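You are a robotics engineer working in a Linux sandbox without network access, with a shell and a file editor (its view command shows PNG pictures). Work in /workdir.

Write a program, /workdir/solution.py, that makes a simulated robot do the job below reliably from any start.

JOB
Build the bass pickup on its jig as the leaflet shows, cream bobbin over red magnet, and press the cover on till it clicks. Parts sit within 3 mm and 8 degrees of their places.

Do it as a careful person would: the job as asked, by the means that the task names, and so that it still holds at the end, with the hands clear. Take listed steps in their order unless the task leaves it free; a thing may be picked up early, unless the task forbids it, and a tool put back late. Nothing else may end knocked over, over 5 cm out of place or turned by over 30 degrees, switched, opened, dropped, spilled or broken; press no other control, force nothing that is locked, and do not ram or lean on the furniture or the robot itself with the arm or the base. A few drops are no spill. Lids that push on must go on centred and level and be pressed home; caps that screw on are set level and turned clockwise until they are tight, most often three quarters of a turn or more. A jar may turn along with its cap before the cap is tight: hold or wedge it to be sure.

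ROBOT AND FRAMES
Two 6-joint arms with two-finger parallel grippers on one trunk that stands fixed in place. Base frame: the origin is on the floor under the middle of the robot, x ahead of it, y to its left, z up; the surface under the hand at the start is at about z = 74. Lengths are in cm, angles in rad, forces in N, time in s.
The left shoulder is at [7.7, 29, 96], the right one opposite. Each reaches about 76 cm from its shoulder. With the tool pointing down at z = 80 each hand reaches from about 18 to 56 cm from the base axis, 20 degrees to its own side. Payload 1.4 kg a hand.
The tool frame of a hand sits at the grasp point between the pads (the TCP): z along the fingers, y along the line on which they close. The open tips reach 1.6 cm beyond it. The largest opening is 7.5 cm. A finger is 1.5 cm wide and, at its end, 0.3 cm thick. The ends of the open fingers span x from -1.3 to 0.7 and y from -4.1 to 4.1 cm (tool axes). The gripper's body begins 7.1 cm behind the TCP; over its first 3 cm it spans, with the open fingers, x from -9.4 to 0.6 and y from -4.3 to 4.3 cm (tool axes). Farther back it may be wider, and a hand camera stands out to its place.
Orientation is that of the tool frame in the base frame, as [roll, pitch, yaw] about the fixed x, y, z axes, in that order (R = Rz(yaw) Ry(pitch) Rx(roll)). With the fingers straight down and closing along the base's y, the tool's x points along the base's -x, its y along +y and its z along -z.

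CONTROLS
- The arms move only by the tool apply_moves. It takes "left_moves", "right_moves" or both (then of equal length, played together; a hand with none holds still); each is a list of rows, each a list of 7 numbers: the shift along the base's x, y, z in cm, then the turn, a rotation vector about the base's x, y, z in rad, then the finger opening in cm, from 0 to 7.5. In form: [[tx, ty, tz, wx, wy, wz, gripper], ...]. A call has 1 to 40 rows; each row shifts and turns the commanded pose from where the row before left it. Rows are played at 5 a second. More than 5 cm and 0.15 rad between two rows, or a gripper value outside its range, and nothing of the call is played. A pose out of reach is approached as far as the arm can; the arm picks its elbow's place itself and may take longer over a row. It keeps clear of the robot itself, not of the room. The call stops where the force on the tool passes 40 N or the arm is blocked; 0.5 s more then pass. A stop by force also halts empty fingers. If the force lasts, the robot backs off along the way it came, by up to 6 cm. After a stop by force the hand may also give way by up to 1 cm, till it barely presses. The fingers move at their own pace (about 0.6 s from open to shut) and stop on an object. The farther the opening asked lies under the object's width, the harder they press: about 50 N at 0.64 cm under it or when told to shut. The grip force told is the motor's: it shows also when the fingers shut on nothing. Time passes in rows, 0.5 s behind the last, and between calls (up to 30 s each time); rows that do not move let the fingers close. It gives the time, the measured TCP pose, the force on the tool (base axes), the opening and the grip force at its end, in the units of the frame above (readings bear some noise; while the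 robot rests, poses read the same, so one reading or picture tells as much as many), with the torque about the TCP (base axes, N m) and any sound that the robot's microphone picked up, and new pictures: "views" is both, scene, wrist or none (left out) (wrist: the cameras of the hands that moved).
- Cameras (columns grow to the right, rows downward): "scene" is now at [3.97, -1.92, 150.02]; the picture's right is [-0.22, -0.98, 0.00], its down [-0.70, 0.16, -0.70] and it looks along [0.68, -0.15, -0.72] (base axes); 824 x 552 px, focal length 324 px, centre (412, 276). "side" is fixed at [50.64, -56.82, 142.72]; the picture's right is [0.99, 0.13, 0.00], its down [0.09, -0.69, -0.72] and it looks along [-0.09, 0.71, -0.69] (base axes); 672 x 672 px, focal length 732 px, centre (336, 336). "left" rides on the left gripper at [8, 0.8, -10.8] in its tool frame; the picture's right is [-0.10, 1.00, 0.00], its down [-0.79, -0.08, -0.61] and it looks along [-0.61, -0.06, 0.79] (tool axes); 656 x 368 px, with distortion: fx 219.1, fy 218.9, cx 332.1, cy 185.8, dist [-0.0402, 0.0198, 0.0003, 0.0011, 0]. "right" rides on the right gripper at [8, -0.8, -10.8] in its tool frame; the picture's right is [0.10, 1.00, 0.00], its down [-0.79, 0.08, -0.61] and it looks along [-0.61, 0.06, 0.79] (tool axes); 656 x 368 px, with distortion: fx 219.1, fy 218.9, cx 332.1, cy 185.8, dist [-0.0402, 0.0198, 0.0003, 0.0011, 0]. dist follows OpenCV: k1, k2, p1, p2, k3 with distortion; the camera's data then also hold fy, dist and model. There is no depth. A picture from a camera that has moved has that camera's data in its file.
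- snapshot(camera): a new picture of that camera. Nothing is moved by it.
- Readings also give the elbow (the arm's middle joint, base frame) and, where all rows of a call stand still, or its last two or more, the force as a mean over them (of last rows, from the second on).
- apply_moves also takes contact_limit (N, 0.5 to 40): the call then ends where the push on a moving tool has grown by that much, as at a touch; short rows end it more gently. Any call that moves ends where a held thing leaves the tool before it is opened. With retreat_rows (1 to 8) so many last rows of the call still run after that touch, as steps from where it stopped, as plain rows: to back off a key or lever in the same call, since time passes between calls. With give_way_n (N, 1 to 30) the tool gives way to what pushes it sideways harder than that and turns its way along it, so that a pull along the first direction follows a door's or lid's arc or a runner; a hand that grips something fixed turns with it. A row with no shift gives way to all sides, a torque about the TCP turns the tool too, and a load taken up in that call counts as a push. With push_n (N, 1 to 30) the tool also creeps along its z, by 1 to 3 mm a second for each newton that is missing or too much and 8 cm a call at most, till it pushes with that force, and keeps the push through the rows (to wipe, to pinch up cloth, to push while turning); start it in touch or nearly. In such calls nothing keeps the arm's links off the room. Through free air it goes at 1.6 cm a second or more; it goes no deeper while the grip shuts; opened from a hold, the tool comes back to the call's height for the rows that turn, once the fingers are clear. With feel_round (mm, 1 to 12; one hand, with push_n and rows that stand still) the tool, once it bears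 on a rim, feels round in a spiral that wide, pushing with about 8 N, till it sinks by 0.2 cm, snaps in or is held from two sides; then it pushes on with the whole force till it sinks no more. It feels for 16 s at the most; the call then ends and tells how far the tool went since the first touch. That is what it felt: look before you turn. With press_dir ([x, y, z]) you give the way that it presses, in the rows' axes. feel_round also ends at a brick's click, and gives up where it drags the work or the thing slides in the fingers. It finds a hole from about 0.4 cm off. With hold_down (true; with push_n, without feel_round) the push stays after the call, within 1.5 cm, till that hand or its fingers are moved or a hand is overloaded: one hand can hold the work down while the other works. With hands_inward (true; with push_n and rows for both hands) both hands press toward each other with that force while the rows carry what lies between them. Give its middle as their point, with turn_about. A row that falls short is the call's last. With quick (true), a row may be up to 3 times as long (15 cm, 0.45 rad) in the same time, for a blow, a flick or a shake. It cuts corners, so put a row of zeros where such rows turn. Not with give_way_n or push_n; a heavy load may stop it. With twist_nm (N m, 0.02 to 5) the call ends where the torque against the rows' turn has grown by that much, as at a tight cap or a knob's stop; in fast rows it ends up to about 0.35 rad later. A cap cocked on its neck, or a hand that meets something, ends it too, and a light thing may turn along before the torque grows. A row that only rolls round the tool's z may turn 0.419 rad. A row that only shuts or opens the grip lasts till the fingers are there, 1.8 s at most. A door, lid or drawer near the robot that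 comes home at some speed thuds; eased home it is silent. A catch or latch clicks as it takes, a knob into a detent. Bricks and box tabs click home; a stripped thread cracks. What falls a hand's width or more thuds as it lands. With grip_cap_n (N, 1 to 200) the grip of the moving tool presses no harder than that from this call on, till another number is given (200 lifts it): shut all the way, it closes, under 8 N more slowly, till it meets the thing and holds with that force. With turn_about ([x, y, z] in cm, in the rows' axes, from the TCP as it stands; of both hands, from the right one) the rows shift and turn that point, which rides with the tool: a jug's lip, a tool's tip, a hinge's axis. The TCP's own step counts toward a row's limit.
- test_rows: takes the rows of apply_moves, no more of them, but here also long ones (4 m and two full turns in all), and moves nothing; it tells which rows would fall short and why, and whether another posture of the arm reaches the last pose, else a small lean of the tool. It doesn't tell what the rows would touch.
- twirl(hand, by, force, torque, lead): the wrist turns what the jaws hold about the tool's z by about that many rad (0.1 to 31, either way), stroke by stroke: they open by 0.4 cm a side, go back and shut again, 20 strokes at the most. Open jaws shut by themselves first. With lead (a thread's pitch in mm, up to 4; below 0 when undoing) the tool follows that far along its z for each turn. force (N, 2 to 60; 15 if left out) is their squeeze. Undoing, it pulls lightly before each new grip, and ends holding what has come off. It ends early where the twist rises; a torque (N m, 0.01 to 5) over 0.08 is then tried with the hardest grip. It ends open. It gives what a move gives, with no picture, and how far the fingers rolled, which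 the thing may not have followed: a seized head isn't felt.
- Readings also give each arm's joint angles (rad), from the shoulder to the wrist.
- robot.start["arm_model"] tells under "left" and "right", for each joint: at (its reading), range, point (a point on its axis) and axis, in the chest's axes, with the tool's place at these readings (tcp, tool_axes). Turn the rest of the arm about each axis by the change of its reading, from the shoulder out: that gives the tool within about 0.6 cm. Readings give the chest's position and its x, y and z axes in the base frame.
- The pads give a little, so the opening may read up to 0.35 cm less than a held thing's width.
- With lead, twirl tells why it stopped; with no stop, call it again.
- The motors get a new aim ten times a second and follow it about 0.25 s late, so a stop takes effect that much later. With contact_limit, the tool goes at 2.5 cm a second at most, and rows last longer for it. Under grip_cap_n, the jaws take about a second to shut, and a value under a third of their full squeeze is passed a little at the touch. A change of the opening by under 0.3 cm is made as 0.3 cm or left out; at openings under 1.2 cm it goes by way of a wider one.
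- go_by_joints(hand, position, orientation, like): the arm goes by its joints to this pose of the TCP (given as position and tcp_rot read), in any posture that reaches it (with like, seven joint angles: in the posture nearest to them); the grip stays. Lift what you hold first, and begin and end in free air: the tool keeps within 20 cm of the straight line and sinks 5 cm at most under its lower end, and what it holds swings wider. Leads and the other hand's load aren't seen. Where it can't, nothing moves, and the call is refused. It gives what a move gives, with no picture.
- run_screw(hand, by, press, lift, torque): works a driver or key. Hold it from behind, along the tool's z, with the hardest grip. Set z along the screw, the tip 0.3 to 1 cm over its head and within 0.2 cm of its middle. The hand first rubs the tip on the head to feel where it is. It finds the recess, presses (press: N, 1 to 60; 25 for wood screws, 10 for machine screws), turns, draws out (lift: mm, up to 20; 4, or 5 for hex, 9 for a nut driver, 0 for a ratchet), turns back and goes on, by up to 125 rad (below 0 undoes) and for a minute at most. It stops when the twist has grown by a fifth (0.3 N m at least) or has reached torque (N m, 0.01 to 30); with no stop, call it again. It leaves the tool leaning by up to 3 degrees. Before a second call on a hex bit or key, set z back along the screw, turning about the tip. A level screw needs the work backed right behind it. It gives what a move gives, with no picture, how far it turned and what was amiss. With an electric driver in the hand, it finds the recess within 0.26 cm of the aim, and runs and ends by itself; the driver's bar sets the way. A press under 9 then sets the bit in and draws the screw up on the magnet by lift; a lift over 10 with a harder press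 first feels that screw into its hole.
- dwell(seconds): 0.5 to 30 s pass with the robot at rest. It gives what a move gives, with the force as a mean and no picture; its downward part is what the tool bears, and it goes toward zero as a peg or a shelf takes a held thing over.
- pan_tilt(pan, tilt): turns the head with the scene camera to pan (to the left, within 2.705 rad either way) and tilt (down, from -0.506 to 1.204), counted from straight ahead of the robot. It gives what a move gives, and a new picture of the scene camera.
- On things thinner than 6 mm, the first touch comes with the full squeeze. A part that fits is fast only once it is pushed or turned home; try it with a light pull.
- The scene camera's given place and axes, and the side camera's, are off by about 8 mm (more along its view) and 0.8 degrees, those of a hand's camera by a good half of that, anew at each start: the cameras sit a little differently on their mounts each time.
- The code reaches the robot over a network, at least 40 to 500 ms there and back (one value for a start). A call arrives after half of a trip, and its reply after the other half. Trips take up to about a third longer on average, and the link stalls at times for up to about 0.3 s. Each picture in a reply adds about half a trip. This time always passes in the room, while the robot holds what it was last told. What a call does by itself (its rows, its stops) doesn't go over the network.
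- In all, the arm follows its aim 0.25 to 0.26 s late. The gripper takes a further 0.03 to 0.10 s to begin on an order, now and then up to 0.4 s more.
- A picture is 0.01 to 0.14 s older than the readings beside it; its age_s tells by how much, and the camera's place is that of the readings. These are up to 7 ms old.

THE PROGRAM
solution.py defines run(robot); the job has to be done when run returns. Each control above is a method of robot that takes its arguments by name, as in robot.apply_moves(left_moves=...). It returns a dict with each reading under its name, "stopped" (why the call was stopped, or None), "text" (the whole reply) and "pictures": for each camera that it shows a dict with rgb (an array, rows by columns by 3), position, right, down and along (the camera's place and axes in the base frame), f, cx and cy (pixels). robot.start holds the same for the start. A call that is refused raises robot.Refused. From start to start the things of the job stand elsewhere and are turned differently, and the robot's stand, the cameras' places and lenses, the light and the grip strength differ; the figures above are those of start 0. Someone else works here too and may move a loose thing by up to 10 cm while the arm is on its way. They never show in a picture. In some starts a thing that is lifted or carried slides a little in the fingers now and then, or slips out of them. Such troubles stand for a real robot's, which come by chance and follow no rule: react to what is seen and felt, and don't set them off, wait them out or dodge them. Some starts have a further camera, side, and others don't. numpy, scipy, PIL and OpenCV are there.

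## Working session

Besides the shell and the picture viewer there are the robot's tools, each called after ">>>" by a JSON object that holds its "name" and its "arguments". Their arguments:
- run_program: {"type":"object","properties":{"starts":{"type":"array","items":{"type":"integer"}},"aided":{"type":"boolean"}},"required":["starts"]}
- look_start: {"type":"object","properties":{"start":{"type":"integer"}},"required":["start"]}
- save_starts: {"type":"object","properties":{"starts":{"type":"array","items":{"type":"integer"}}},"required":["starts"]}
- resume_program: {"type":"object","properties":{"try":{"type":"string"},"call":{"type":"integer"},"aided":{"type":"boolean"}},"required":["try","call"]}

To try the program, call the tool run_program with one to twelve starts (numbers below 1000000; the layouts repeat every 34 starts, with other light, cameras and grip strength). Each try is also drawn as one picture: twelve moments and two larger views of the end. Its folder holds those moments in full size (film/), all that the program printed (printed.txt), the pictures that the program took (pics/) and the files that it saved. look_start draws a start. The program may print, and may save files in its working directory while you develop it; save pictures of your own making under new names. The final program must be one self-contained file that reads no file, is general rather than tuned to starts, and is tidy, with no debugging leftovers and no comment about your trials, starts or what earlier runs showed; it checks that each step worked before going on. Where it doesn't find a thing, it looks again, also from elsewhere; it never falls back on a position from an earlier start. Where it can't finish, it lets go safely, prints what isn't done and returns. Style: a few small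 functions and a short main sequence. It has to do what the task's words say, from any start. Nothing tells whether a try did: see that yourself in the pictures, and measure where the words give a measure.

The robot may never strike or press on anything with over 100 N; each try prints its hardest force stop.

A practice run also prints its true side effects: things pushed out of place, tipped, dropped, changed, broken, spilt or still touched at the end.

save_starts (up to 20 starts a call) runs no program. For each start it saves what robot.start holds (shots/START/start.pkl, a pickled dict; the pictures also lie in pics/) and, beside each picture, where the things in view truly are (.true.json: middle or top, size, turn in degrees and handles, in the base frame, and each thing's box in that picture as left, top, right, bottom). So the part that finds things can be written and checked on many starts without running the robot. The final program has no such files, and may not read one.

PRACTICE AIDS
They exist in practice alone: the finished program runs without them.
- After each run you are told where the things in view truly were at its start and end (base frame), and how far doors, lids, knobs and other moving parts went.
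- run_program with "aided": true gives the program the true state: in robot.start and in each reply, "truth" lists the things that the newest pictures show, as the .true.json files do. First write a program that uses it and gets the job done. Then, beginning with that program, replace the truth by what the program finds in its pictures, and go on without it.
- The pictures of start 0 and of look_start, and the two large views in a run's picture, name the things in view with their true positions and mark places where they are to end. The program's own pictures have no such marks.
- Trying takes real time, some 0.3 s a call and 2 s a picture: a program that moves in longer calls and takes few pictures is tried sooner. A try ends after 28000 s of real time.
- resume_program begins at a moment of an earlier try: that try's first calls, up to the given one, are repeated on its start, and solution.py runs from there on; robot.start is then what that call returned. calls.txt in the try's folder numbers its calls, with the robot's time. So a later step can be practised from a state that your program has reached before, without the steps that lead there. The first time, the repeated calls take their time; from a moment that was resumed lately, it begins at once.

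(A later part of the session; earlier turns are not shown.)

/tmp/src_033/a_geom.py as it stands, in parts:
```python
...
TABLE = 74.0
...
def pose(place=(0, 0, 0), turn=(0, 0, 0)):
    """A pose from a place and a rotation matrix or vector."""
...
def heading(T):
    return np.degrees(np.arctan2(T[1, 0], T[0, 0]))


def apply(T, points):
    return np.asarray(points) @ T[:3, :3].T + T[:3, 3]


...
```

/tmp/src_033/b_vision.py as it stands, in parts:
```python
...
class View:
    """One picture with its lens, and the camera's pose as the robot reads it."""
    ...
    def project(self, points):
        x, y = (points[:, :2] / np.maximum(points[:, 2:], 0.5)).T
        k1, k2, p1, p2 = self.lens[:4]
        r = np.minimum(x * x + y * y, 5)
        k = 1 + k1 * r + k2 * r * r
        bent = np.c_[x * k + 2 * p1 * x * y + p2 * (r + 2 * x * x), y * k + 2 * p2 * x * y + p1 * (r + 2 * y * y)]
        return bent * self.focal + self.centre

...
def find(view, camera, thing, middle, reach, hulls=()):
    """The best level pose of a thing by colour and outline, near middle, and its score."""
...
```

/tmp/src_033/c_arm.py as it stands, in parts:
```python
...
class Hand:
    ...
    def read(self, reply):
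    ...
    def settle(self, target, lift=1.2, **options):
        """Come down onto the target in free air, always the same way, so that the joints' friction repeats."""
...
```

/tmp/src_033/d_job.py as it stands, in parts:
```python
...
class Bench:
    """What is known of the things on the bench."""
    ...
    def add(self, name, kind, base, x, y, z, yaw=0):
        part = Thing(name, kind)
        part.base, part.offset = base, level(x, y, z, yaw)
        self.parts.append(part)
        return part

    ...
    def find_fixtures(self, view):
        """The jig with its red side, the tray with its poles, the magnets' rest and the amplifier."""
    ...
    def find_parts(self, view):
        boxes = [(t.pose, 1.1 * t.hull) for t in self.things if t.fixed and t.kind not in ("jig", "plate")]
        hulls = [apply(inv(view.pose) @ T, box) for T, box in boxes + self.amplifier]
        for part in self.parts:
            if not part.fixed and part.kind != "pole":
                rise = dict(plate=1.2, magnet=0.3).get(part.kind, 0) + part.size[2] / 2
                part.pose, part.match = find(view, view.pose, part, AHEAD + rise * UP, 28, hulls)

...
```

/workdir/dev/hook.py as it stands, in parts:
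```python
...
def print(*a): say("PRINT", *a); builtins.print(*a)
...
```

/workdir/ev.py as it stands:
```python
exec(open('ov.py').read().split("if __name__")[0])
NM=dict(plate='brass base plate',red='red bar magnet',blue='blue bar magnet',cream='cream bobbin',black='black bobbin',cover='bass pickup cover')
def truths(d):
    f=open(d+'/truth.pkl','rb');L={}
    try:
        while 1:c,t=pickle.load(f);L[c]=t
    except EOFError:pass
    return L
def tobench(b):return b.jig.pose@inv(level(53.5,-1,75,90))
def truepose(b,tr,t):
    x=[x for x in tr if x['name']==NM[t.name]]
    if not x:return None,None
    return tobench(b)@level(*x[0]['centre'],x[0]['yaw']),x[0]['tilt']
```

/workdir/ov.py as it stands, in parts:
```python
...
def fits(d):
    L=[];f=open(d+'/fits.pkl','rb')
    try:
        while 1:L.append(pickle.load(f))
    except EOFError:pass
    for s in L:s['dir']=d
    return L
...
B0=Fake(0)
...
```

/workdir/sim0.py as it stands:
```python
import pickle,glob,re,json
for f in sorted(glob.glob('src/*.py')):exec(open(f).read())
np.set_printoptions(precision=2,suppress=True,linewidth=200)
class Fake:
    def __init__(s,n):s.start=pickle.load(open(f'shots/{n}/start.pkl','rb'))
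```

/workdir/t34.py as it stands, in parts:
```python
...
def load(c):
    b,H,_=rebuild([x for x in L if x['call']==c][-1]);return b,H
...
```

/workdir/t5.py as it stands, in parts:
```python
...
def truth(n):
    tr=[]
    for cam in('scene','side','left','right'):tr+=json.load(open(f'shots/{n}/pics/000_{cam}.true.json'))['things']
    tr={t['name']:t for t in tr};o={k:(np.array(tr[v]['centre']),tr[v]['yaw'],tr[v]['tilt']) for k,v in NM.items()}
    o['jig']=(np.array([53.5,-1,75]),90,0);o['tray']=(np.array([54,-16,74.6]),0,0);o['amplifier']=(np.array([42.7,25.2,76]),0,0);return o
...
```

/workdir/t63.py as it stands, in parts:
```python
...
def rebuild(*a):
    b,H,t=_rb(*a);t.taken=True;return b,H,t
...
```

```bash
cd /workdir && sed -n 1,75p runs/034_start115/trace.txt | cut -c1-200; python3 - <<'E'
import pickle,numpy as np
np.set_printoptions(precision=2,suppress=True,linewidth=200)
f=open('runs/034_start115/settle.pkl','rb');L=[]
while True:
    try:L.append(pickle.load(f))
    except EOFError:break
for r in L:
    if r['call']<130: print(r['call'],r['side'][0],(r['g']*[1,1,1,57,57,57]).round(2),(r['sag']*1e3).round(),r['way'],np.degrees(r['q']).round())
E
```

```text
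[6 18s]   cal right [0.80/162 dh 0.00] [  4.19  -0.12  -0.59 -25.    20.06  27.16] [-0.8   0.8  -0.04]
[7 22s]   cal right [0.82/168 dh 0.23] [  3.29  -1.27  -0.77 -25.11  17.18  23.35] [-0.91  1.   -0.04]
[8 27s]   cal right [0.82/164 dh 0.10] [  9.93  -1.17   0.74 -23.22  23.79  30.25] [-0.79  0.83 -0.02]
[8 27s]   r tray 0.74#0 [0.82/164 dh 0.10] d 0.25/0.0 at[ 53.65 -14.99  74.57] 0 0
[11 36s]   cal left [0.88/213 dh 0.02] [ -1.69   5.66   7.3   79.29  28.31 -63.32] [ 1.4   0.55 -0.18]
[12 41s]   cal left [0.89/199 dh 0.04] [  1.56   5.68   7.13  80.24  32.07 -60.67] [ 1.41  0.62 -0.18]
[13 46s]   cal left [0.85/235 dh 0.28] [ 15.26   6.89   5.23  86.7   33.13 -50.05] [ 1.68  0.95 -0.31]
[15 50s]   cal left [0.87/131 dh 0.15] [ 20.18   5.76   2.37  87.47  31.37 -44.94] [ 1.8   1.14 -0.35]
[15 50s]   l plate 0.71#1(0.71) [0.87/131 dh 0.15] d 0.13/0.8 at[43.72 15.23 75.33] 90 1
[15 50s]   l plate 0.71#0  d 0.04/0.7 at[43.7  15.23 75.36] 90 0
[15 50s] plan plate right True tilt 40 yaw 90 at [ 0.    0.   -0.43] q [ 43.  64.  60.  27.  61. -41.]
[18 62s]   r plate 0.53#0 [0.00/0 0.00/0 dh 0.00] d 0.59/0.6 at[43.37 15.63 75.63] 90 0
[20 66s]   r plate 0.50#0 [0.82/12 0.84/12 dh 0.00] d 0.30/0.3 at[43.56 15.4  75.61] 90 0
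[25 80s] pick plate open 4.9 corner [-0.14  0.   -0.46]
[29 92s]   LAND [0.64/141 dh 0.05] 0.18/-0.20 0.12/-0.04 0.25/-0.29 0.10/-0.17 from [-0.09 -0.    1.15] to [-0.   -0.05  0.38 -0.12 -0.19  0.35] F1.5
[32 97s]   release [0.03 0.03 0.01] [0.48 0.3  3.34] sag [ -4.  -4. -18.   4.  -9.  -4.]
[35 103s]   r plate 0.60#2(0.60) [0.80/199 dh 0.17] d 0.58/0.2 OFF[ 0.01 -0.02  0.03 -0.11  0.01  0.22]
[35 103s] install plate True
[41 119s]   l rest 0.04#0 [0.77/320 dh 0.17] d 0.00/0.0 at[72.2  -6.8  74.15] 102 0
[41 119s]   l rest 0.12#0  d 0.00/0.0 at[72.2  -6.8  74.15] 102 0
[41 119s]   l red 0.74#8(0.75)  d 0.32/0.9 at[48.64 12.89 74.3 ] 88 0
[41 119s] plan red left False tilt 20 yaw -92 at [ 0.    0.   -0.12] q [ 21.  48.  87.  33.  69. -66.]
[42 124s]   l red 0.64#0 [0.81/220 dh 0.28] d 0.06/0.3 at[48.64 12.88 74.25] 88 0
[44 128s]   l red 0.69#0 [0.83/156 dh 0.04] d 0.04/0.3 at[48.61 12.88 74.25] 87 0
[50 147s] pick MISHAP the hand does not get where it should
[50 147s] PRINT red magnet: the hand does not get where it should; trying again
[55 159s]   l rest 0.07#0 [0.76/311 dh 0.15] d 0.00/0.0 at[72.2  -6.8  74.15] 102 0
[55 159s]   l rest 0.16#0  d 0.00/0.0 at[72.2  -6.8  74.15] 102 0
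[55 159s]   l red 0.76#8(0.78)  d 0.19/0.9 at[48.63 12.9  74.31] 88 0
[55 159s] plan red right False tilt 40 yaw 88 at [ 0.    0.   -0.12] q [ 38.  72.  46.  35.  59. -44.]
[58 172s]   r red 0.69#0 [0.69/56 dh 0.24] d 0.08/0.2 at[48.61 12.97 74.29] 88 0
[61 179s]   r red 0.67#0 [0.60/97 dh 0.28] d 0.05/0.3 at[48.65 12.96 74.33] 88 0
[67 198s] pick MISHAP the hand does not get where it should
[67 198s] PRINT red magnet: the hand does not get where it should; trying again
[74 217s]   l rest 0.07#0 [0.78/310 dh 0.16] d 0.00/0.0 at[72.2  -6.8  74.15] 102 0
[74 217s]   l rest 0.20#0  d 0.00/0.0 at[72.2  -6.8  74.15] 102 0
[74 217s]   l red 0.75#8(0.76)  d 0.20/0.8 at[48.66 12.88 74.29] 88 0
[74 217s] plan red left False tilt 20 yaw -92 at [ 0.    0.   -0.12] q [ 21.  48.  86.  33.  69. -66.]
[75 222s]   l red 0.67#0 [0.81/204 dh 0.34] d 0.06/0.5 at[48.64 12.87 74.23] 87 0
[79 233s]   l red 0.68#0 [0.84/162 dh 0.04] d 0.23/0.3 at[48.41 12.88 74.22] 87 0
[87 256s]   l red* 0.70#0 [0.81/175 dh 0.22] d 0.04/0.5 
[87 256s] pick red open 1.09 corner [ 0.06 -0.03 -0.36]
[94 274s]   release [ 0.    0.   -0.01] [ 0.2  -0.24  2.98] sag [  2.   2. -18.  13.  -3.  -1.]
[94 274s] put_aside red None
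[97 280s]   l red 0.75#8(0.76) [0.79/308 dh 0.17] d 0.47/2.1 at[32.38 -3.59 74.38] 89 0
[97 280s] plan red right True tilt 35 yaw 89 at [ 0.    0.   -0.12] q [ 35.  30. 127.   3.  61. -49.]
[100 290s]   r red 0.76#0 [0.67/230 dh 0.22] d 0.23/0.4 at[32.55 -3.74 74.32] 89 0
[104 300s]   r red 0.69#0 [0.62/191 dh 0.21] d 0.16/0.2 at[32.41 -3.66 74.32] 89 0
[107 308s] pick red open 1.05 corner [-0.01  0.01 -0.14]
[114 331s]   LAND [0.66/265 dh 0.03] 0.10/0.07 0.06/-0.12 0.17/-0.11 0.09/0.05 from [0.03 0.07 1.62] to [-0.02  0.04  0.07  0.07 -0.03  0.29] F3.8
[117 336s]   release [0.05 0.01 0.01] [0.14 0.21 2.87] sag [  0.   1. -17.   7.  -3.   0.]
[120 342s]   r red 0.62#4(0.66) [0.71/359 dh 0.08] d 0.12/0.4 OFF[ 0.01  0.09  0.   -0.03  0.    0.17]
[120 342s] install red True
[126 358s]   l rest 0.03#0 [0.80/250 dh 0.09] d 0.00/0.0 at[72.2  -6.8  74.15] 102 0
[126 358s]   l rest 0.25#0  d 0.00/0.0 at[72.2  -6.8  74.15] 102 0
[126 358s]   l blue 0.81#8(0.82)  d 0.35/0.8 at[56.56 17.7  74.31] 97 0
[126 358s] plan blue left False tilt 30 yaw -83 at [ 0.    0.   -0.12] q [  9.  58.  68.  39.  60. -68.]
[127 362s]   l blue 0.74#0 [0.83/193 dh 0.50] d 0.07/0.6 at[56.57 17.73 74.24] 96 0
[129 367s]   l blue 0.78#0 [0.82/138 dh 0.07] d 0.04/0.2 at[56.55 17.69 74.24] 96 0
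[135 385s] pick MISHAP the hand does not get where it should
[135 385s] PRINT blue magnet: the hand does not get where it should; trying again
[140 398s]   l rest 0.13#0 [0.79/236 dh 0.19] d 0.00/0.0 at[72.2  -6.8  74.15] 102 0
[140 398s]   l rest 0.29#0  d 0.00/0.0 at[72.2  -6.8  74.15] 102 0
[140 398s]   l blue 0.81#8(0.81)  d 0.22/0.8 at[56.55 17.74 74.32] 97 0
[140 398s] plan blue left False tilt 30 yaw -83 at [ 0.    0.   -0.12] q [  9.  58.  67.  39.  59. -68.]
[141 402s]   l blue 0.73#0 [0.81/149 dh 0.48] d 0.07/0.7 at[56.55 17.72 74.25] 96 0
[146 416s]   l blue 0.77#0 [0.79/138 dh 0.06] d 0.02/0.3 at[56.53 17.71 74.24] 96 0
[152 435s] pick MISHAP the hand does not get where it should
[152 435s] PRINT blue magnet: the hand does not get where it should; trying again
[157 447s]   l rest 0.22#0 [0.81/224 dh 0.21] d 0.00/0.0 at[72.2  -6.8  74.15] 102 0
[157 447s]   l rest 0.27#0  d 0.00/0.0 at[72.2  -6.8  74.15] 102 0
[157 447s]   l blue 0.82#8(0.83)  d 0.22/0.8 at[56.54 17.74 74.33] 97 0
[157 447s] plan blue left False tilt 30 yaw -83 at [-1.2   0.   -0.12] q [ 11.  59.  66.  39.  60. -67.]
[158 452s]   l blue 0.71#0 [0.82/144 dh 0.46] d 0.08/0.6 at[56.54 17.72 74.26] 96 0
[162 463s]   l blue 0.78#0 [0.81/138 dh 0.07] d 0.02/0.2 at[56.54 17.74 74.27] 96 0
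19 r [-0.24 -0.14 -0.25 -0.24 -0.08 -0.15] [ -2.   7. -21.  13.  -5.  -2.] [ 1 -1 -1  1  1  1] [ 43.  62.  61.  28.  61. -40.]
21 r [-0.05  0.21  0.    0.11 -0.01  0.07] [ -5.   4. -15.  13.  -5.  -4.] [ 1 -1 -1  1  1  1] [ 43.  64.  60.  27.  61. -40.]
22 r [-0.08 -0.17 -0.2  -0.08  0.37  0.18] [ -2.   2. -17.  11.  -0.  -1.] [ 1 -1 -1  1  1  1] [ 43.  64.  61.  27.  60. -40.]
23 r [ 0.07 -0.1  -0.04 -0.18 -0.1   0.05] [ -1.   1. -16.   8.  -2.   2.] [ 1 -1 -1  1  1  1] [ 43.  64.  61.  27.  61. -40.]
27 r [-0.2  -0.14 -0.29 -0.73  0.7  -0.44] [ -3.  -3. -13.   0.  -9.  -4.] [ 1 -1 -1  1  1  1] [ 23.  64.  54.  46.  53. -61.]
28 r [-0.09  0.04 -0.17 -0.    0.06  0.1 ] [ -4.  -4. -18.   4.  -9.  -4.] [ 1 -1 -1  1  1  1] [ 23.  64.  55.  44.  53. -62.]
43 l [-0.23  0.22 -0.28  0.4   0.2   0.12] [  0.   0. -10.   5.  -4.  -1.] [ 1 -1 -1  1  1  1] [ 21.  46.  87.  35.  70. -66.]
45 l [ 0.26 -0.18  0.56 -0.19 -0.5   0.34] [-1.  7. -4.  1. -5. -7.] [ 1 -1 -1  1  1  1] [ 21.  47.  86.  34.  69. -66.]
46 l [ 0.26 -0.24  0.51 -0.5  -0.36 -0.02] [-1. 12.  5. -5. -1. -8.] [ 1 -1 -1  1  1  1] [ 21.  47.  86.  34.  69. -67.]
47 l [ 0.09 -0.08  0.48 -0.51 -0.35 -0.02] [-0. 22.  3. -6.  4. -7.] [ 1 -1 -1  1  1  1] [ 21.  47.  87.  33.  69. -67.]
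48 l [ 0.09  0.13  0.46  0.19 -0.06  0.13] [  1.  29.   8. -17.   2.  -7.] [ 1 -1 -1  1  1  1] [ 21.  47.  86.  34.  69. -67.]
49 l [ 0.01  0.17  0.4   0.18 -0.17  0.06] [  3.  35.   6. -24.  -2.  -5.] [ 1 -1 -1  1  1  1] [ 21.  47.  87.  34.  69. -67.]
50 l [-0.03  0.09  0.39  0.44  0.08  0.1 ] [  2.  35.  10. -36.  -7.  -7.] [ 1 -1 -1  1  1  1] [ 21.  47.  86.  34.  69. -67.]
59 r [ 0.37  0.07  0.55  0.68 -0.7   0.09] [ -1.   2. -17.   9.  -5.  -0.] [ 1 -1 -1  1  1  1] [ 38.  70.  45.  36.  59. -44.]
60 r [-0.04 -0.11 -0.18 -0.04  0.13 -0.12] [  0.   4. -26.  15.  -5.  -2.] [ 1 -1 -1  1  1  1] [ 38.  71.  46.  36.  59. -43.]
62 r [ 0.12  0.37  0.74  0.66 -0.44  0.04] [ -2.  11. -20.  15.  -3.  -5.] [ 1 -1 -1  1  1  1] [ 38.  71.  46.  34.  59. -43.]
63 r [0.1  0.14 0.73 0.77 0.07 0.27] [  0.  18. -14.   8.   8.  -4.] [ 1 -1 -1  1  1  1] [ 38.  71.  46.  35.  58. -43.]
64 r [ 0.28  0.27  0.7   0.61 -0.23 -0.17] [ 1. 18.  3. -0. 11. -8.] [ 1 -1 -1  1  1  1] [ 38.  72.  45.  35.  59. -43.]
65 r [ 0.26  0.23  0.67  0.76 -0.53  0.14] [ 2. 24.  8.  2. 15. -7.] [ 1 -1 -1  1  1  1] [ 38.  71.  46.  34.  59. -43.]
66 r [ 0.1   0.18  0.64  0.65 -0.36  0.17] [ 2. 34.  4.  5. 15. -7.] [ 1 -1 -1  1  1  1] [ 38.  71.  47.  34.  59. -43.]
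67 r [-0.29 -0.21  0.5   0.12  0.99  0.02] [ 4. 35. -3. -9. 15. -8.] [ 1 -1 -1  1  1  1] [ 38.  71.  47.  35.  58. -43.]
76 l [-0.26 -0.12 -1.54 -0.09  0.45 -0.57] [  0.  11.   0. -12.  -3.  -1.] [ 1 -1 -1  1  1  1] [ 21.  48.  86.  34.  69. -67.]
77 l [-0.32  0.04 -0.85  0.17  0.37 -0.11] [ -2.   1. -12.   4.  -3.  -1.] [ 1 -1 -1  1  1  1] [ 21.  47.  87.  34.  69. -67.]
78 l [-0.05  0.1  -0.23 -0.07  0.17  0.11] [  1.  -1. -16.   8.  -1.  -1.] [ 1 -1 -1  1  1  1] [ 21.  47.  86.  35.  69. -67.]
80 l [ 0.35 -0.2   0.62 -0.04 -0.66  0.12] [-2.  5. -6.  2. -5. -5.] [ 1 -1 -1  1  1  1] [ 21.  47.  86.  34.  69. -67.]
81 l [ 0.19 -0.17  0.59 -0.58 -0.24 -0.1 ] [-1. 13.  1. -7.  2. -3.] [ 1 -1 -1  1  1  1] [ 21.  47.  87.  34.  69. -67.]
82 l [-0.15  0.07 -0.31  0.25  0.03 -0.08] [-2. 11. -7.  1. -1. -3.] [ 1 -1 -1  1  1  1] [ 21.  48.  88.  33.  69. -67.]
83 l [-0.09  0.12 -0.26  0.12  0.2  -0.13] [-0.  7. -9.  3. -2.  1.] [ 1 -1 -1  1  1  1] [ 21.  48.  87.  33.  69. -67.]
84 l [-0.06  0.12 -0.24  0.13  0.09  0.03] [  1.   4. -13.   7.  -3.   2.] [ 1 -1 -1  1  1  1] [ 21.  48.  87.  33.  69. -67.]
85 l [-0.05  0.09 -0.22  0.09  0.29  0.12] [  2.  -0. -12.   6.  -2.   1.] [ 1 -1 -1  1  1  1] [ 21.  48.  87.  33.  69. -67.]
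89 l [-0.16 -0.09  0.03 -0.21 -0.05  0.08] [ -1.   3. -16.  11.  -2.  -3.] [ 1 -1 -1  1  1  1] [ 55.  43.  89.  32.  81. -31.]
90 l [ 0.13  0.14 -0.09  0.07 -0.05  0.07] [  2.   2. -18.  13.  -3.  -1.] [ 1 -1 -1  1  1  1] [ 55.  45.  89.  31.  81. -31.]
101 r [-0.47 -0.41 -1.41 -1.71  0.34  0.25] [ -2.  11. -11.   8.  -1.  -4.] [ 1 -1 -1  1  1  1] [ 35.  30. 126.   5.  62. -50.]
102 r [-0.18 -0.2  -0.58 -0.64  0.63  0.26] [-1. -4. -8.  5. -2.  1.] [ 1 -1 -1  1  1  1] [ 35.  29. 126.   6.  61. -51.]
103 r [-0.1  -0.02 -0.22 -0.11  0.25 -0.  ] [-2. -9. -9.  7. -1.  0.] [ 1 -1 -1  1  1  1] [ 35.  28. 126.   6.  61. -50.]
105 r [-0.    0.    0.01 -0.01  0.14  0.07] [ -1. -10.  -7.   4.   0.   2.] [ 1 -1 -1  1  1  1] [ 35.  30. 126.   3.  61. -50.]
109 r [-0.03 -0.08  0.39 -0.21 -0.31 -0.07] [ -2.   1. -14.   3.  -5.   1.] [ 1 -1 -1  1  1  1] [ 25.  61.  53.  50.  58. -62.]
110 r [ 0.1  -0.03  0.07  0.29 -0.19  0.12] [  0.   2. -15.   6.  -1.   4.] [ 1 -1 -1  1  1  1] [ 25.  62.  53.  49.  57. -62.]
111 r [ 0.02 -0.05 -0.12 -0.08  0.09 -0.31] [  1.   1. -17.   9.  -3.   0.] [ 1 -1 -1  1  1  1] [ 25.  62.  54.  48.  57. -61.]
112 r [-0.14 -0.1  -0.11 -0.2   0.33 -0.12] [  1.   2. -21.   8.  -4.  -1.] [ 1 -1 -1  1  1  1] [ 25.  62.  54.  49.  57. -62.]
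113 r [ 0.04  0.08  0.05  0.07 -0.13  0.16] [  0.   1. -17.   7.  -3.   0.] [ 1 -1 -1  1  1  1] [ 25.  62.  54.  48.  57. -62.]
128 l [-0.11 -0.06 -0.12 -0.03  0.15 -0.35] [  1.  -0. -18.  11.  -1.   4.] [ 1 -1 -1  1  1  1] [  9.  58.  66.  42.  59. -69.]
```

```bash
cd /workdir && ls runs/034_start115 runs/034_start115/pics | head -40; python3 - <<'E'
import pickle,numpy as np
f=open('runs/034_start115/truth.pkl','rb');L=[]
while True:
    try:L.append(pickle.load(f))
    except EOFError:break
for c,t in L[:1]+[x for x in L if x[0] in(41,44,129)]:
    print(c,[(x['name'],x['centre'],x['yaw']) for x in t if 'pole' not in x['name']])
E
python3 ov.py 1 - 2 034:115 44 61 129 41
```

```text
runs/034_start115:
calls.txt
film
film.png
fits.pkl
pics
printed.txt
settle.pkl
solution.py
survey.pkl
trace.txt
truth.pkl

runs/034_start115/pics:
000_left.json
000_left.png
000_right.json
000_right.png
000_scene.json
000_scene.png
000_side.json
000_side.png
006_scene.json
006_scene.png
007_right.json
007_right.png
009_right.json
009_right.png
010_right.json
010_right.png
015_left.json
015_left.png
016_left.json
016_left.png
018_left.json
018_left.png
021_left.json
021_left.png
025_right.json
025_right.png
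5 [('brass base plate', [44.0, 14.2, 76.0], -90.0), ('red bar magnet', [48.9, 11.9, 74.3], -92.0), ('cream bobbin', [42.3, 0.6, 74.6], -91.0), ('blue bar magnet', [56.8, 16.7, 74.3], -83.0), ('black bobbin', [36.5, 2.0, 74.6], -68.0), ('bass pickup cover', [62.5, 14.9, 75.0], -95.0), ('thumb nut', [42.1, 27.9, 89.7], -90.0), ('valve cage', [42.1, 38.0, 86.0], -90.0)]
41 [('brass base plate', [53.5, -1.0, 76.8], -90.0), ('red bar magnet', [48.9, 11.9, 74.3], -92.0), ('cream bobbin', [42.3, 0.6, 74.6], -91.0), ('blue bar magnet', [56.8, 16.7, 74.3], -83.0), ('black bobbin', [36.5, 2.0, 74.6], -68.0), ('bass pickup cover', [62.5, 14.9, 75.0], -95.0), ('thumb nut', [42.1, 27.9, 89.7], -90.0), ('rectifier valve', [42.1, 32.0, 82.6], -90.0)]
44 [('brass base plate', [53.5, -1.0, 76.8], -90.0), ('red bar magnet', [48.9, 11.9, 74.3], -92.0), ('cream bobbin', [42.3, 0.6, 74.6], -91.0), ('blue bar magnet', [56.8, 16.7, 74.3], -83.0), ('black bobbin', [36.5, 2.0, 74.6], -68.0), ('bass pickup cover', [62.5, 14.9, 75.0], -95.0), ('thumb nut', [42.1, 27.9, 89.7], -90.0), ('rectifier valve', [42.1, 32.0, 82.6], -90.0)]
129 [('brass base plate', [53.5, -1.0, 76.8], -90.0), ('red bar magnet', [52.4, -0.9, 76.5], -89.0), ('cream bobbin', [42.3, 0.6, 74.6], -91.0), ('blue bar magnet', [56.8, 16.7, 74.3], -83.0), ('black bobbin', [36.5, 2.0, 74.6], -68.0), ('bass pickup cover', [62.5, 14.9, 75.0], -95.0), ('rectifier valve', [42.1, 32.0, 82.6], -90.0), ('thumb nut', [42.1, 27.9, 89.7], -90.0)]
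```

View /workdir/m0.png

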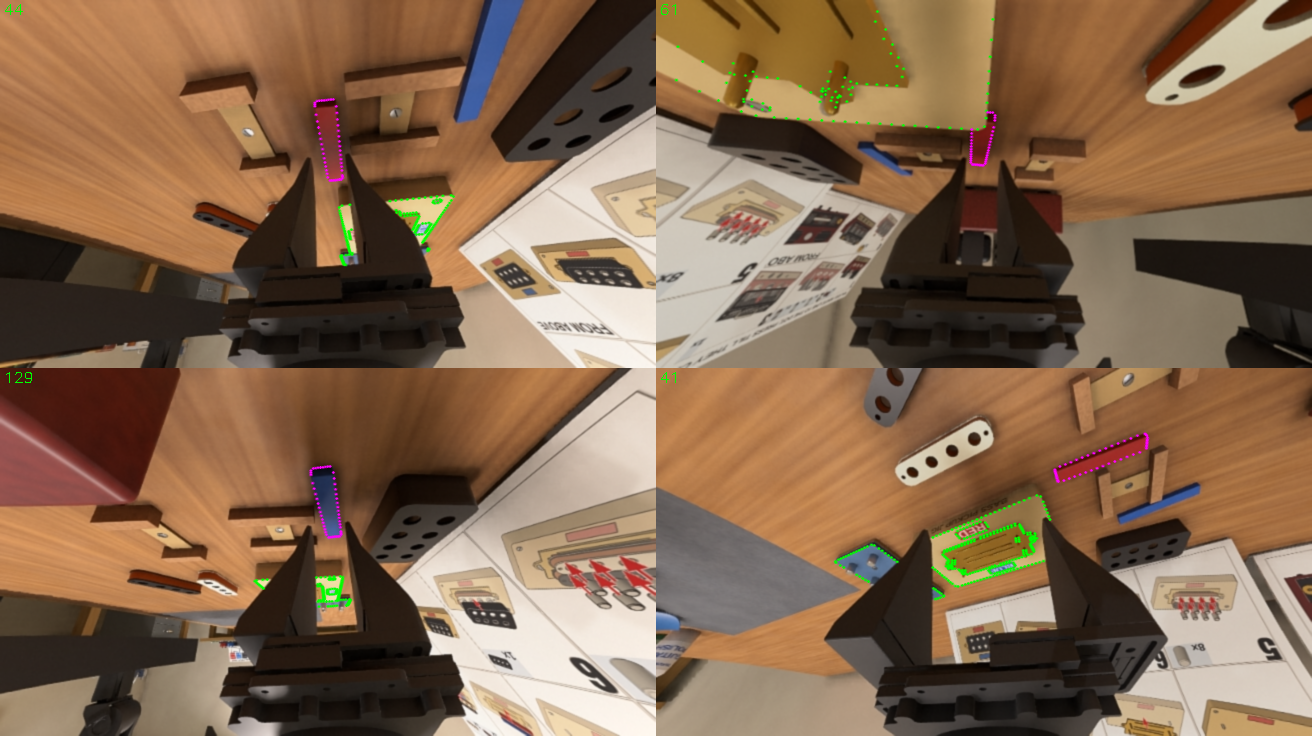

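```bash
cd /workdir && python3 - <<'E'
import pickle,numpy as np,glob
np.set_printoptions(precision=1,suppress=True,linewidth=220)
for d in sorted(glob.glob('runs/03[01234]_start*'),key=lambda s:int(s.split('start')[1])):
    f=open(d+'/fits.pkl','rb');L=[]
    while True:
        try:L.append(pickle.load(f))
        except EOFError:break
    g=lambda r,n:[t[2] for t in r['after']['things'] if t[0]==n][0]
    a,b=L[0],L[-1]
    J=g(a,'jig')[:3,3]
    hd=lambda T:round(np.degrees(np.arctan2(T[1,0],T[0,0])))
    print(d[5:],int(d.split('start')[1])%34,J,'rest',g(a,'rest')[:3,3]-J,hd(g(a,'rest')),g(b,'rest')[:3,3]-J,hd(g(b,'rest')),'plate',g(a,'plate')[:3,3]-J,'red',g(a,'red')[:3,3]-J,'blue',g(a,'blue')[:3,3]-J)
E
```

```text
030_start68 0 [53.8  0.  75. ] rest [-0.4 15.  -0.8] 87 [-0.6 15.2 -0.9] 90 plate [-9.6 15.2  0.3] red [-4.4 16.6 -0.4] blue [ 2.8 19.  -0.4]
030_start72 4 [55.  -0.4 75. ] rest [-0.4 15.2 -0.8] 84 [-0.6 15.2 -0.9] 90 plate [-9.8 15.2  0.3] red [-4.  15.2 -0.4] blue [ 3.8 15.2 -0.4]
031_start72 4 [55.  -0.4 75. ] rest [-0.4 15.2 -0.8] 87 [-0.6 15.2 -0.8] 90 plate [-9.8 15.2  0.3] red [-4.  15.2 -0.4] blue [ 3.8 15.2 -0.4]
030_start76 8 [53.4 -0.4 75. ] rest [ 0.  15.  -0.8] 87 [-0.6 15.2 -0.8] 90 plate [-9.4 15.   0.3] red [-2.2 15.4 -0.4] blue [ 2.2 15.4 -0.4]
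030_start77 9 [54.8 -1.4 75. ] rest [-0.6 15.2 -0.8] 87 [-0.6 15.2 -0.9] 90 plate [-9.8 15.2  0.3] red [-4.6 14.6 -0.4] blue [ 3.4 12.8 -0.4]
030_start78 10 [52.4 -0.8 75. ] rest [-0.8 15.2 -0.8] 96 [-0.6 15.2 -0.9] 90 plate [-9.8 15.   0.3] red [-4.4 17.  -0.4] blue [ 2.8 19.  -0.4]
030_start79 11 [52.2  0.6 75. ] rest [-0.4 15.  -0.8] 87 [-0.6 15.2 -0.9] 90 plate [-9.4 15.   0.3] red [-4.  13.  -0.4] blue [ 3.  19.8 -0.4]
031_start80 12 [53.8 -0.6 75. ] rest [-14.   29.2  -0.8] 93 [-14.   29.2  -0.8] 93 plate [-9.6 15.   0.3] red [-1.6 15.  -0.4] blue [ 2.6 15.4 -0.4]
031_start81 13 [53.2 -2.6 75. ] rest [-0.8 15.  -0.8] 87 [-0.6 15.2 -0.9] 90 plate [-10.   15.2   0.3] red [-5.  12.8 -0.4] blue [ 3.  17.6 -0.4]
031_start82 14 [54.4 -1.8 75. ] rest [ 0.4 15.2 -0.8] 87 [ 1.4 15.2 -0.8] 90 plate [-9.6 15.2  0.3] red [-1.8 15.4 -0.4] blue [ 2.6 15.6 -0.4]
032_start83 15 [53.2 -0.6 75. ] rest [-0.2 14.8 -0.8] 87 [-0.6 15.2 -0.9] 90 plate [-9.  15.   0.3] red [-2.4 18.6 -0.4] blue [ 2.2 15.  -0.4]
031_start83 15 [53.2 -0.6 75. ] rest [-0.2 14.8 -0.8] 87 [-0.6 15.2 -0.9] 90 plate [-9.  15.   0.3] red [-2.4 18.6 -0.4] blue [ 2.2 15.  -0.4]
031_start84 16 [55.4 -3.2 75. ] rest [-0.4 15.2 -0.8] 87 [-0.6 15.2 -0.9] 90 plate [-10.2  15.4   0.3] red [-2.6 15.6 -0.4] blue [ 2.6 16.6 -0.4]
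031_start85 17 [53.8 -0.8 75. ] rest [-0.6 15.  -0.8] 93 [-0.6 15.2 -0.9] 90 plate [-9.6 15.   0.3] red [-4.4 14.2 -0.4] blue [ 1.2 14.8 -0.4]
031_start86 18 [53.8 -0.2 75. ] rest [-0.2 15.  -0.8] 87 [-0.6 15.2 -0.8] 90 plate [-9.2 15.2  0.3] red [-2.6 15.4 -0.4] blue [ 3.4 16.6 -0.4]
031_start87 19 [54.6  0.  75. ] rest [-0.2 15.2 -0.8] 87 [-0.6 15.2 -0.9] 90 plate [-9.6 15.2  0.3] red [-2.6 15.8 -0.4] blue [ 1.8 15.2 -0.4]
032_start88 20 [53.2 -0.6 75. ] rest [-0.4 15.  -0.8] 93 [-0.6 15.2 -0.9] 90 plate [-9.6 15.2  0.3] red [-5.2 15.  -0.4] blue [ 2.  15.6 -0.4]
031_start88 20 [53.2 -0.6 75. ] rest [-0.4 15.  -0.8] 93 [-0.6 15.2 -0.9] 90 plate [-9.6 15.2  0.3] red [-5.2 15.  -0.4] blue [ 2.  15.6 -0.4]
031_start89 21 [54.6 -1.8 75. ] rest [-0.2 15.2 -0.8] 87 [-0.6 15.2 -0.9] 90 plate [-9.2 15.4  0.3] red [-4.  15.6 -0.4] blue [ 2.4 15.4 -0.4]
031_start90 22 [53.2 -0.8 75. ] rest [-0.2 15.2 -0.8] 87 [-0.6 15.2 -0.9] 90 plate [-9.4 15.2  0.3] red [-11.2   3.2  -0.4] blue [ 2.  15.  -0.4]
032_start91 23 [54.2 -1.2 75. ] rest [-0.2 15.  -0.8] 87 [-0.6 15.2 -0.9] 90 plate [-9.2 15.2  0.3] red [-4.6 14.8 -0.4] blue [ 3.8 17.  -0.4]
032_start92 24 [54.8 -1.4 75. ] rest [-0.4 15.2 -0.8] 87 [-0.6 15.2 -0.9] 90 plate [-9.6 15.2  0.3] red [-4.4 16.6 -0.4] blue [ 2.4 15.6 -0.4]
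032_start93 25 [53.4  0.  75. ] rest [ 0.  15.4 -0.8] 93 [-0.6 15.2 -0.9] 90 plate [-9.6 15.4  0.3] red [-2.2 15.2 -0.4] blue [ 2.2 15.6 -0.4]
032_start94 26 [51.8 -1.2 75. ] rest [-0.4 15.  -0.8] 87 [-0.6 15.2 -0.9] 90 plate [-9.4 15.2  0.3] red [-3.6 15.2 -0.4] blue [ 2.8 15.4 -0.4]
032_start95 27 [53.2  0.  75. ] rest [-0.4 15.2 -0.8] 93 [-0.6 15.2 -0.9] 90 plate [-9.8 15.4  0.3] red [-4.  19.6 -0.4] blue [ 2.2 15.4 -0.4]
033_start96 28 [53.6 -2.2 75. ] rest [-0.6 14.8 -0.8] 87 [-0.6 15.2 -0.9] 90 plate [-9.6 15.   0.3] red [-4.  14.8 -0.4] blue [ 2.8 19.  -0.4]
032_start96 28 [53.6 -2.2 75. ] rest [-0.6 14.8 -0.8] 87 [-0.6 15.2 -0.9] 90 plate [-9.6 15.   0.3] red [-4.  14.8 -0.4] blue [ 2.8 19.  -0.4]
032_start97 29 [53.6  0.6 75. ] rest [-0.4 15.2 -0.8] 93 [-0.6 15.2 -0.9] 90 plate [-9.6 15.2  0.3] red [-4.4 16.6 -0.4] blue [ 4.  15.2 -0.4]
032_start98 30 [52.  -1.2 75. ] rest [-0.6 14.6 -0.8] 93 [-0.4 15.2 -0.8] 90 plate [-9.6 14.8  0.3] red [-9.2  4.2 -0.4] blue [-4.8 19.  -0.4]
032_start99 31 [54.4 -3.  75. ] rest [-0.6 15.4 -0.8] 93 [-0.6 15.2 -0.9] 90 plate [-9.8 15.4  0.3] red [-4.4 17.6 -0.4] blue [ 3.  17.4 -0.4]
032_start100 32 [53.8 -2.  75. ] rest [-0.2 14.6 -0.8] 87 [-0.6 15.2 -0.9] 90 plate [-9.2 15.   0.3] red [-2.8 15.8 -0.4] blue [ 2.2 15.  -0.4]
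033_start101 33 [53.4 -3.  75. ] rest [-0.2 15.4 -0.8] 81 [-0.6 15.2 -0.9] 90 plate [-9.8 15.8  0.3] red [-2.2 16.2 -0.4] blue [ 3.2 19.2 -0.4]
033_start102 0 [52.  -0.2 75. ] rest [-0.2 15.  -0.8] 93 [-0.6 15.2 -0.9] 90 plate [-9.2 15.   0.3] red [-4.2 16.6 -0.4] blue [ 3.  18.8 -0.4]
033_start103 1 [53.2  0.  75. ] rest [-0.6 14.8 -0.8] 87 [-0.6 15.3 -0.8] 90 plate [-9.4 14.8  0.3] red [-4.8 18.6 -0.4] blue [ 2.  14.6 -0.4]
033_start104 2 [53.4  0.2 75. ] rest [-0.6 15.2 -0.8] 93 [-0.6 15.2 -0.9] 90 plate [-9.6 15.2  0.3] red [-4.4 17.4 -0.4] blue [ 2.4 15.  -0.4]
033_start105 3 [53.6 -1.4 75. ] rest [-0.2 15.2 -0.8] 87 [-0.6 15.2 -0.9] 90 plate [-9.6 15.2  0.3] red [-2.6 15.8 -0.4] blue [ 3.2 14.8 -0.4]
033_start106 4 [52.8 -0.4 75. ] rest [-0.6 15.2 -0.8] 87 [-0.6 15.2 -0.8] 90 plate [-9.6 15.   0.3] red [-4.2 15.2 -0.4] blue [ 3.6 15.  -0.4]
033_start107 5 [53.6 -0.2 75. ] rest [ 0.  14.6 -0.8] 93 [-0.7 15.2 -0.9] 90 plate [-9.6 15.   0.3] red [-2.2 15.2 -0.4] blue [ 2.2 15.4 -0.4]
033_start108 6 [54. -2. 75.] rest [-0.4 15.  -0.8] 87 [-0.6 15.2 -0.9] 90 plate [-9.4 15.   0.3] red [-5.2 14.  -0.4] blue [ 3.6 13.2 -0.4]
033_start109 7 [53.  -2.2 75. ] rest [-13.4  31.6  -0.8] 87 [-13.4  31.6  -0.8] 87 plate [-9.4 15.   0.3] red [-1.6 15.2 -0.4] blue [ 1.8 15.2 -0.4]
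033_start110 8 [53.  -2.2 75. ] rest [ 0.  14.8 -0.8] 93 [-0.6 15.2 -0.9] 90 plate [-9.4 15.   0.3] red [-2.2 15.  -0.4] blue [ 2.  15.  -0.4]
033_start111 9 [52.2 -1.4 75. ] rest [-0.8 15.  -0.8] 93 [-0.6 15.2 -0.9] 90 plate [-9.8 15.   0.3] red [-4.8 14.4 -0.4] blue [ 3.2 12.8 -0.4]
034_start112 10 [55.  -0.8 75. ] rest [-0.6 15.2 -0.8] 93 [-0.6 15.2 -0.9] 90 plate [-9.8 15.2  0.3] red [-4.2 17.  -0.4] blue [ 3.2 19.2 -0.4]
034_start113 11 [54.  -1.4 75. ] rest [-0.4 14.8 -0.8] 87 [-0.6 15.2 -0.9] 90 plate [-9.4 15.   0.3] red [-4.2 12.8 -0.4] blue [ 3.  19.4 -0.4]
034_start114 12 [52.  -1.6 75. ] rest [-14.4  30.4  -0.8] 93 [-14.4  30.4  -0.8] 93 plate [-10.   15.4   0.3] red [-1.8 15.6 -0.4] blue [ 2.4 15.8 -0.4]
034_start115 13 [53.2  0.  75. ] rest [19.  -6.8 -0.8] 102 [19.  -6.8 -0.8] 102 plate [-9.6 15.4  0.3] red [-4.8 13.  -0.4] blue [ 3.2 17.8 -0.4]
034_start116 14 [53.6 -1.8 75. ] rest [ 0.4 14.8 -0.8] 93 [ 1.4 15.2 -0.9] 90 plate [-9.6 15.4  0.3] red [-1.8 15.6 -0.4] blue [ 2.6 15.8 -0.4]
034_start117 15 [52.2 -1.  75. ] rest [-0.6 15.2 -0.8] 93 [-0.6 15.2 -0.9] 90 plate [-9.8 15.2  0.3] red [-3.  19.2 -0.4] blue [ 1.8 15.4 -0.4]
034_start118 16 [53.2  0.  75. ] rest [-0.2 15.2 -0.8] 78 [-0.7 15.2 -0.9] 90 plate [-9.6 15.2  0.3] red [-2.2 15.4 -0.4] blue [ 2.8 16.4 -0.4]
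034_start119 17 [53.6 -1.8 75. ] rest [-0.4 15.  -0.8] 87 [-0.6 15.2 -0.9] 90 plate [-9.4 15.   0.3] red [-4.2 14.2 -0.4] blue [ 1.4 14.6 -0.4]
034_start120 18 [52.2 -1.6 75. ] rest [-0.6 15.  -0.8] 87 [-0.6 15.2 -0.8] 90 plate [-9.6 15.   0.3] red [-3.  15.2 -0.4] blue [ 3.  16.6 -0.4]
034_start121 19 [55.8 -1.2 75. ] rest [-0.4 15.2 -0.8] 87 [-0.6 15.2 -0.8] 90 plate [-9.8 15.2  0.3] red [-2.8 15.8 -0.4] blue [ 1.8 15.2 -0.4]
034_start122 20 [54.  -1.8 75. ] rest [-0.6 15.4 -0.8] 87 [-0.6 15.2 -0.8] 90 plate [-10.   15.4   0.3] red [-5.4 15.4 -0.4] blue [ 1.8 16.  -0.4]
034_start123 21 [53.4  0.2 75. ] rest [-0.6 15.2 -0.8] 93 [-0.6 15.2 -0.8] 90 plate [-9.6 15.2  0.3] red [-4.4 15.6 -0.4] blue [ 2.  15.4 -0.4]
```

```bash
cd /workdir && cat t54.py | head -30; sed -n 1,40p ov.py; python3 ov.py 3 150,50,330,190 1 034:115 44
```

```text
exec(open('ev.py').read())
def full(d,call):
    """bench as logged, both hands with their last biases"""
    F=[x for x in fits(d) if x['call']<=call]
    b,H,t=rebuild(F[-1])
    for h in b.hands:
        x=[y for y in F if y['side']==h.side][-1]['after'];h.bias=x['bias'];h.q=x['q'];h.eye=x['eye'];h.predict()
    b.amplifier=[(pose((52.5,41,74)),x) for x in BOXES['amplifier']]
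    ps=sorted(glob.glob(d+'/pics/*_scene.png'))
    j=json.load(open(ps[0][:-3]+'json'));j['rgb']=np.array(Image.open(ps[0]).convert('RGB'))
    b2=Bench(B0);b2.find_fixtures(View(j));b.amplifier=b2.amplifier
    return b
if __name__=='__main__':
  for s,c in ((51,359),(55,390),(56,378)):
    b=full(f'runs/024_start{s}',c);print(s,'amp',b.amplifier[0][0][:3,3],'jig',b.jig.pose[:3,3],'cover',b.cover.pose[:3,3],heading(b.cover.pose))
    for hand in b.hands[:1]:
        thing=b.cover;away = thing.pose[:3, 3] - hand.points[1]
        above = level(*thing.pose[:3, 3], np.degrees(np.arctan2(away[1], away[0])))
        for back in (0,4,8,11):
            T=above @ pose((-back, 0, 8 + back / 2)) @ attitude(0, 12 + 2 * back)
            print('  ',back,hand.effort(T),b.room(apply(T,hand.bulk())))
  b=full('runs/024_start54',44);r=b.parts[1];print('rest',b.rest.pose[:3,3],heading(b.rest.pose),'red',r.pose[:3,3],'blue',b.parts[2].pose[:3,3],'amp',b.amplifier[0][0][:3,3],'jig',b.jig.pose[:3,3])
  print([p[:3,3] for p in spare_places(b,r)],[(p.name,p.pose[:2,3].round(1)) for p in b.parts[3:5]])
# ov.py zoom crop cols run:start call... : overlay of logged looks (negative call: no overlay)
import sys,os
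exec(open('sim0.py').read())
from PIL import Image
def fits(d):
    L=[];f=open(d+'/fits.pkl','rb')
    try:
        while 1:L.append(pickle.load(f))
    except EOFError:pass
    for s in L:s['dir']=d
    return L
def pic(s,side=None,k=None):
    p=sorted(glob.glob(f"{s['dir']}/pics/*_{side or s['side']}.png"))[k or s['pic']]
    j=json.load(open(p[:-3]+'json'));j['rgb']=np.array(Image.open(p).convert('RGB'));return View(j)
B0=Fake(0)
def rebuild(s,when='after'):
    b=Bench(B0);x=s[when];H=b.hands[s['side']=='right']
    H.bias=x['bias'];H.q=x['q'];H.bias_cov=x.get('bias_cov',H.bias_cov*0+np.diag(np.r_[BACKLASH,.03,.03,.03])**2);H.predict()
    H.eye=x['eye'];H.opening=x['opening'];H.view=pic(s)
    for t,(n,k,p,h,st) in zip(b.things,x['things']):t.pose,t.fixed=p,st;t.holder=h and b.hands[h=='right']
    return b,H,b.things[s['thing']]
def draw(b,H,th,z=1,crop=None,gain=1):
    v=H.view;im=cv2.resize(np.clip(v.image*gain,0,255).astype(np.uint8)[...,::-1],None,fx=z,fy=z,interpolation=cv2.INTER_CUBIC)
    for t in th:
        P,uv,_,ok=trace(v,visible(t,H.sees(t)@t.pose,b.hulls(H,t)),H.sees(t)@t.pose)
        for u in uv[ok]:cv2.circle(im,tuple(np.round(((u+.5)*z-.5)*16).astype(int)),12,(0,255,0) if t is not th[-1] else (255,0,255),-1,cv2.LINE_AA,4)
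    if crop:x0,y0,x1,y1=[int(c*z) for c in crop];im=im[y0:y1,x0:x1]
    return im.copy()
def sheet(ims,cols,out='m0.png'):
    while len(ims)%cols:ims.append(0*ims[0])
    cv2.imwrite(out,np.vstack([np.hstack(ims[i:i+cols]) for i in range(0,len(ims),cols)]))
if __name__=='__main__':
    z=float(sys.argv[1]);crop=None if sys.argv[2]=='-' else list(map(int,sys.argv[2].split(',')));ims=[]
    for a in sys.argv[4:]:
        if not a.lstrip('-').isdigit():d='runs/'+a.replace(':','_start');L=fits(d);continue
        S=[x for x in L if x['call']==abs(int(a))];b,H,t=rebuild(S[-1]);t=b.things[max(x['thing'] for x in S)]
        im=draw(b,H,[x for x in b.things if x.fixed and x is not t]+[t] if int(a)>0 else [],z,crop);cv2.putText(im,a,(3,14),0,.5,(0,255,0),1);ims.append(im)
    sheet(ims,int(sys.argv[3]))
```

View /workdir/m0.png

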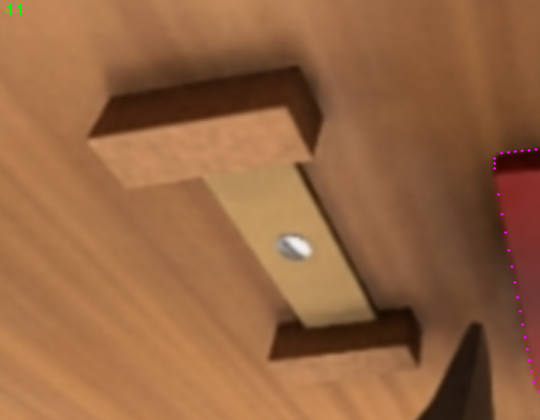

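```bash
cd /workdir && cat > t70.py <<'E'
exec(open('ev.py').read())
from scipy.optimize import least_squares
np.set_printoptions(precision=2,suppress=True,linewidth=200)
d='runs/034_start115';S=[x for x in fits(d) if x['call']==44];b,H,t=rebuild(S[-1])
cam=H.pose@H.eye
p0=[x[2] for x in fits(d)[5]['after']['things'] if x[0]=='plate'][0];print(p0[:3,3])
for px,z in (((89,137),75.2),((286,107),75.2),((311,160),75.2),((124,187),75.2),((269,359),75.2),((408,344),75.2),((418,367),75.2),((110,97),74),((299,67),74),((321,117),74)):
    u=np.array(px)/3+(150,50)-0.33
    r=least_squares(lambda p:H.view.project(apply(inv(cam),[[*p,z]]))[0]-u,[44,15])
    print(px,z,r.x,r.x-b.jig.pose[:2,3])
E
python3 t70.py
cat > t71.py <<'E'
exec(open('ev.py').read())
np.set_printoptions(precision=1,suppress=True,linewidth=200)
ds=sorted(glob.glob('runs/0[23][0-9]_start*'));seen=set()
for d in ds:
    s=int(d.split('start')[1])
    ps=sorted(glob.glob(d+'/pics/*_scene.png'))
    if s in seen or len(ps)<2:continue
    seen.add(s)
    j=json.load(open(ps[1][:-3]+'json'));j['rgb']=np.array(Image.open(ps[1]).convert('RGB'));v=View(j)
    b=Bench(B0);b.find_fixtures(v);old=b.rest.pose[:2,3]-b.jig.pose[:2,3];b.find_parts(v)
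    hulls=[apply(inv(v.pose)@t.pose,1.15*t.hull) for t in (b.jig,b.parts[0])]
    T,m=find(v,v.pose,b.rest,np.r_[b.parts[0].pose[:2,3],TABLE+.15],13,hulls)
    new=T[:2,3]-b.jig.pose[:2,3]
    bad=lambda p:'BAD' if norm(p-(-.6,15.2))>1.3 else ''
    if bad(old) or bad(new) or m<.3:print(s,old,bad(old),new,bad(new),round(float(m),2),round(heading(T)),b.parts[0].pose[:2,3]-b.jig.pose[:2,3],flush=True)
print(len(seen))
E
time python3 t71.py
```

```text
[43.6  15.4  75.33]
(89, 137) 75.2 [42.13 18.75] [-11.07  18.75]
(286, 107) 75.2 [45.41 18.71] [-7.79 18.71]
(311, 160) 75.2 [45.38 17.75] [-7.82 17.75]
(124, 187) 75.2 [42.04 17.79] [-11.16  17.79]
(269, 359) 75.2 [42.1  12.79] [-11.1   12.79]
(408, 344) 75.2 [45.44 12.74] [-7.76 12.74]
(418, 367) 75.2 [45.4  11.84] [-7.8  11.84]
(110, 97) 74 [42.02 18.7 ] [-11.18  18.7 ]
(299, 67) 74 [45.38 18.66] [-7.82 18.66]
(321, 117) 74 [45.36 17.74] [-7.84 17.74]
12 [-9.2 16. ] BAD [-3.4  7.8] BAD 0.04 3 [-3.6  0. ]
21 [19.8 -6. ] BAD [-0.4 14.8]  0.38 93 [-9.4 15.2]
41 [-13.4  32.2] BAD [-11.   11.8] BAD 0.08 93 [-9.6 15.4]
46 [21.2  1. ] BAD [ 0.8 16.2] BAD 0.08 93 [-9.6 15.2]
48 [ 0. 15.]  [-0. 15.]  0.2 87 [-10.  15.]
50 [-0.2 15.2]  [-0.2 15.2]  0.24 78 [-9.8 15.2]
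59 [ 0.2 15.4]  [ 0.2 15.4]  0.26 93 [-9.6 15.4]
75 [-14.   31.2] BAD [-11.   11.4] BAD 0.08 93 [-9.6 15. ]
76 [ 0. 15.]  [-0. 15.]  0.3 87 [-9.4 15. ]
80 [-14.   29.2] BAD [-11.   11.4] BAD 0.08 93 [-9.6 15. ]
82 [ 0.4 15.2]  [ 0.4 15.2]  0.19 87 [-9.6 15.2]
105 [-0.2 15.2]  [-0.2 15.2]  0.29 87 [-9.6 15.2]
107 [ 0.  14.6]  [-0.  14.8]  0.24 87 [-9.6 15. ]
109 [-13.4  31.6] BAD [-10.8  11.4] BAD 0.07 93 [-9.4 15. ]
110 [ 0.  14.8]  [-0.  14.8]  0.3 93 [-9.4 15. ]
114 [-14.4  30.4] BAD [-11.4  11.8] BAD 0.09 93 [-10.   15.4]
115 [19.  -6.8] BAD [-0.4 15.2]  0.33 93 [-9.6 15.4]
116 [ 0.4 14.8]  [ 0.4 14.8]  0.14 93 [-9.6 15.4]
89
real	8m19.322s
user	9m22.454s
sys	0m10.424s
```

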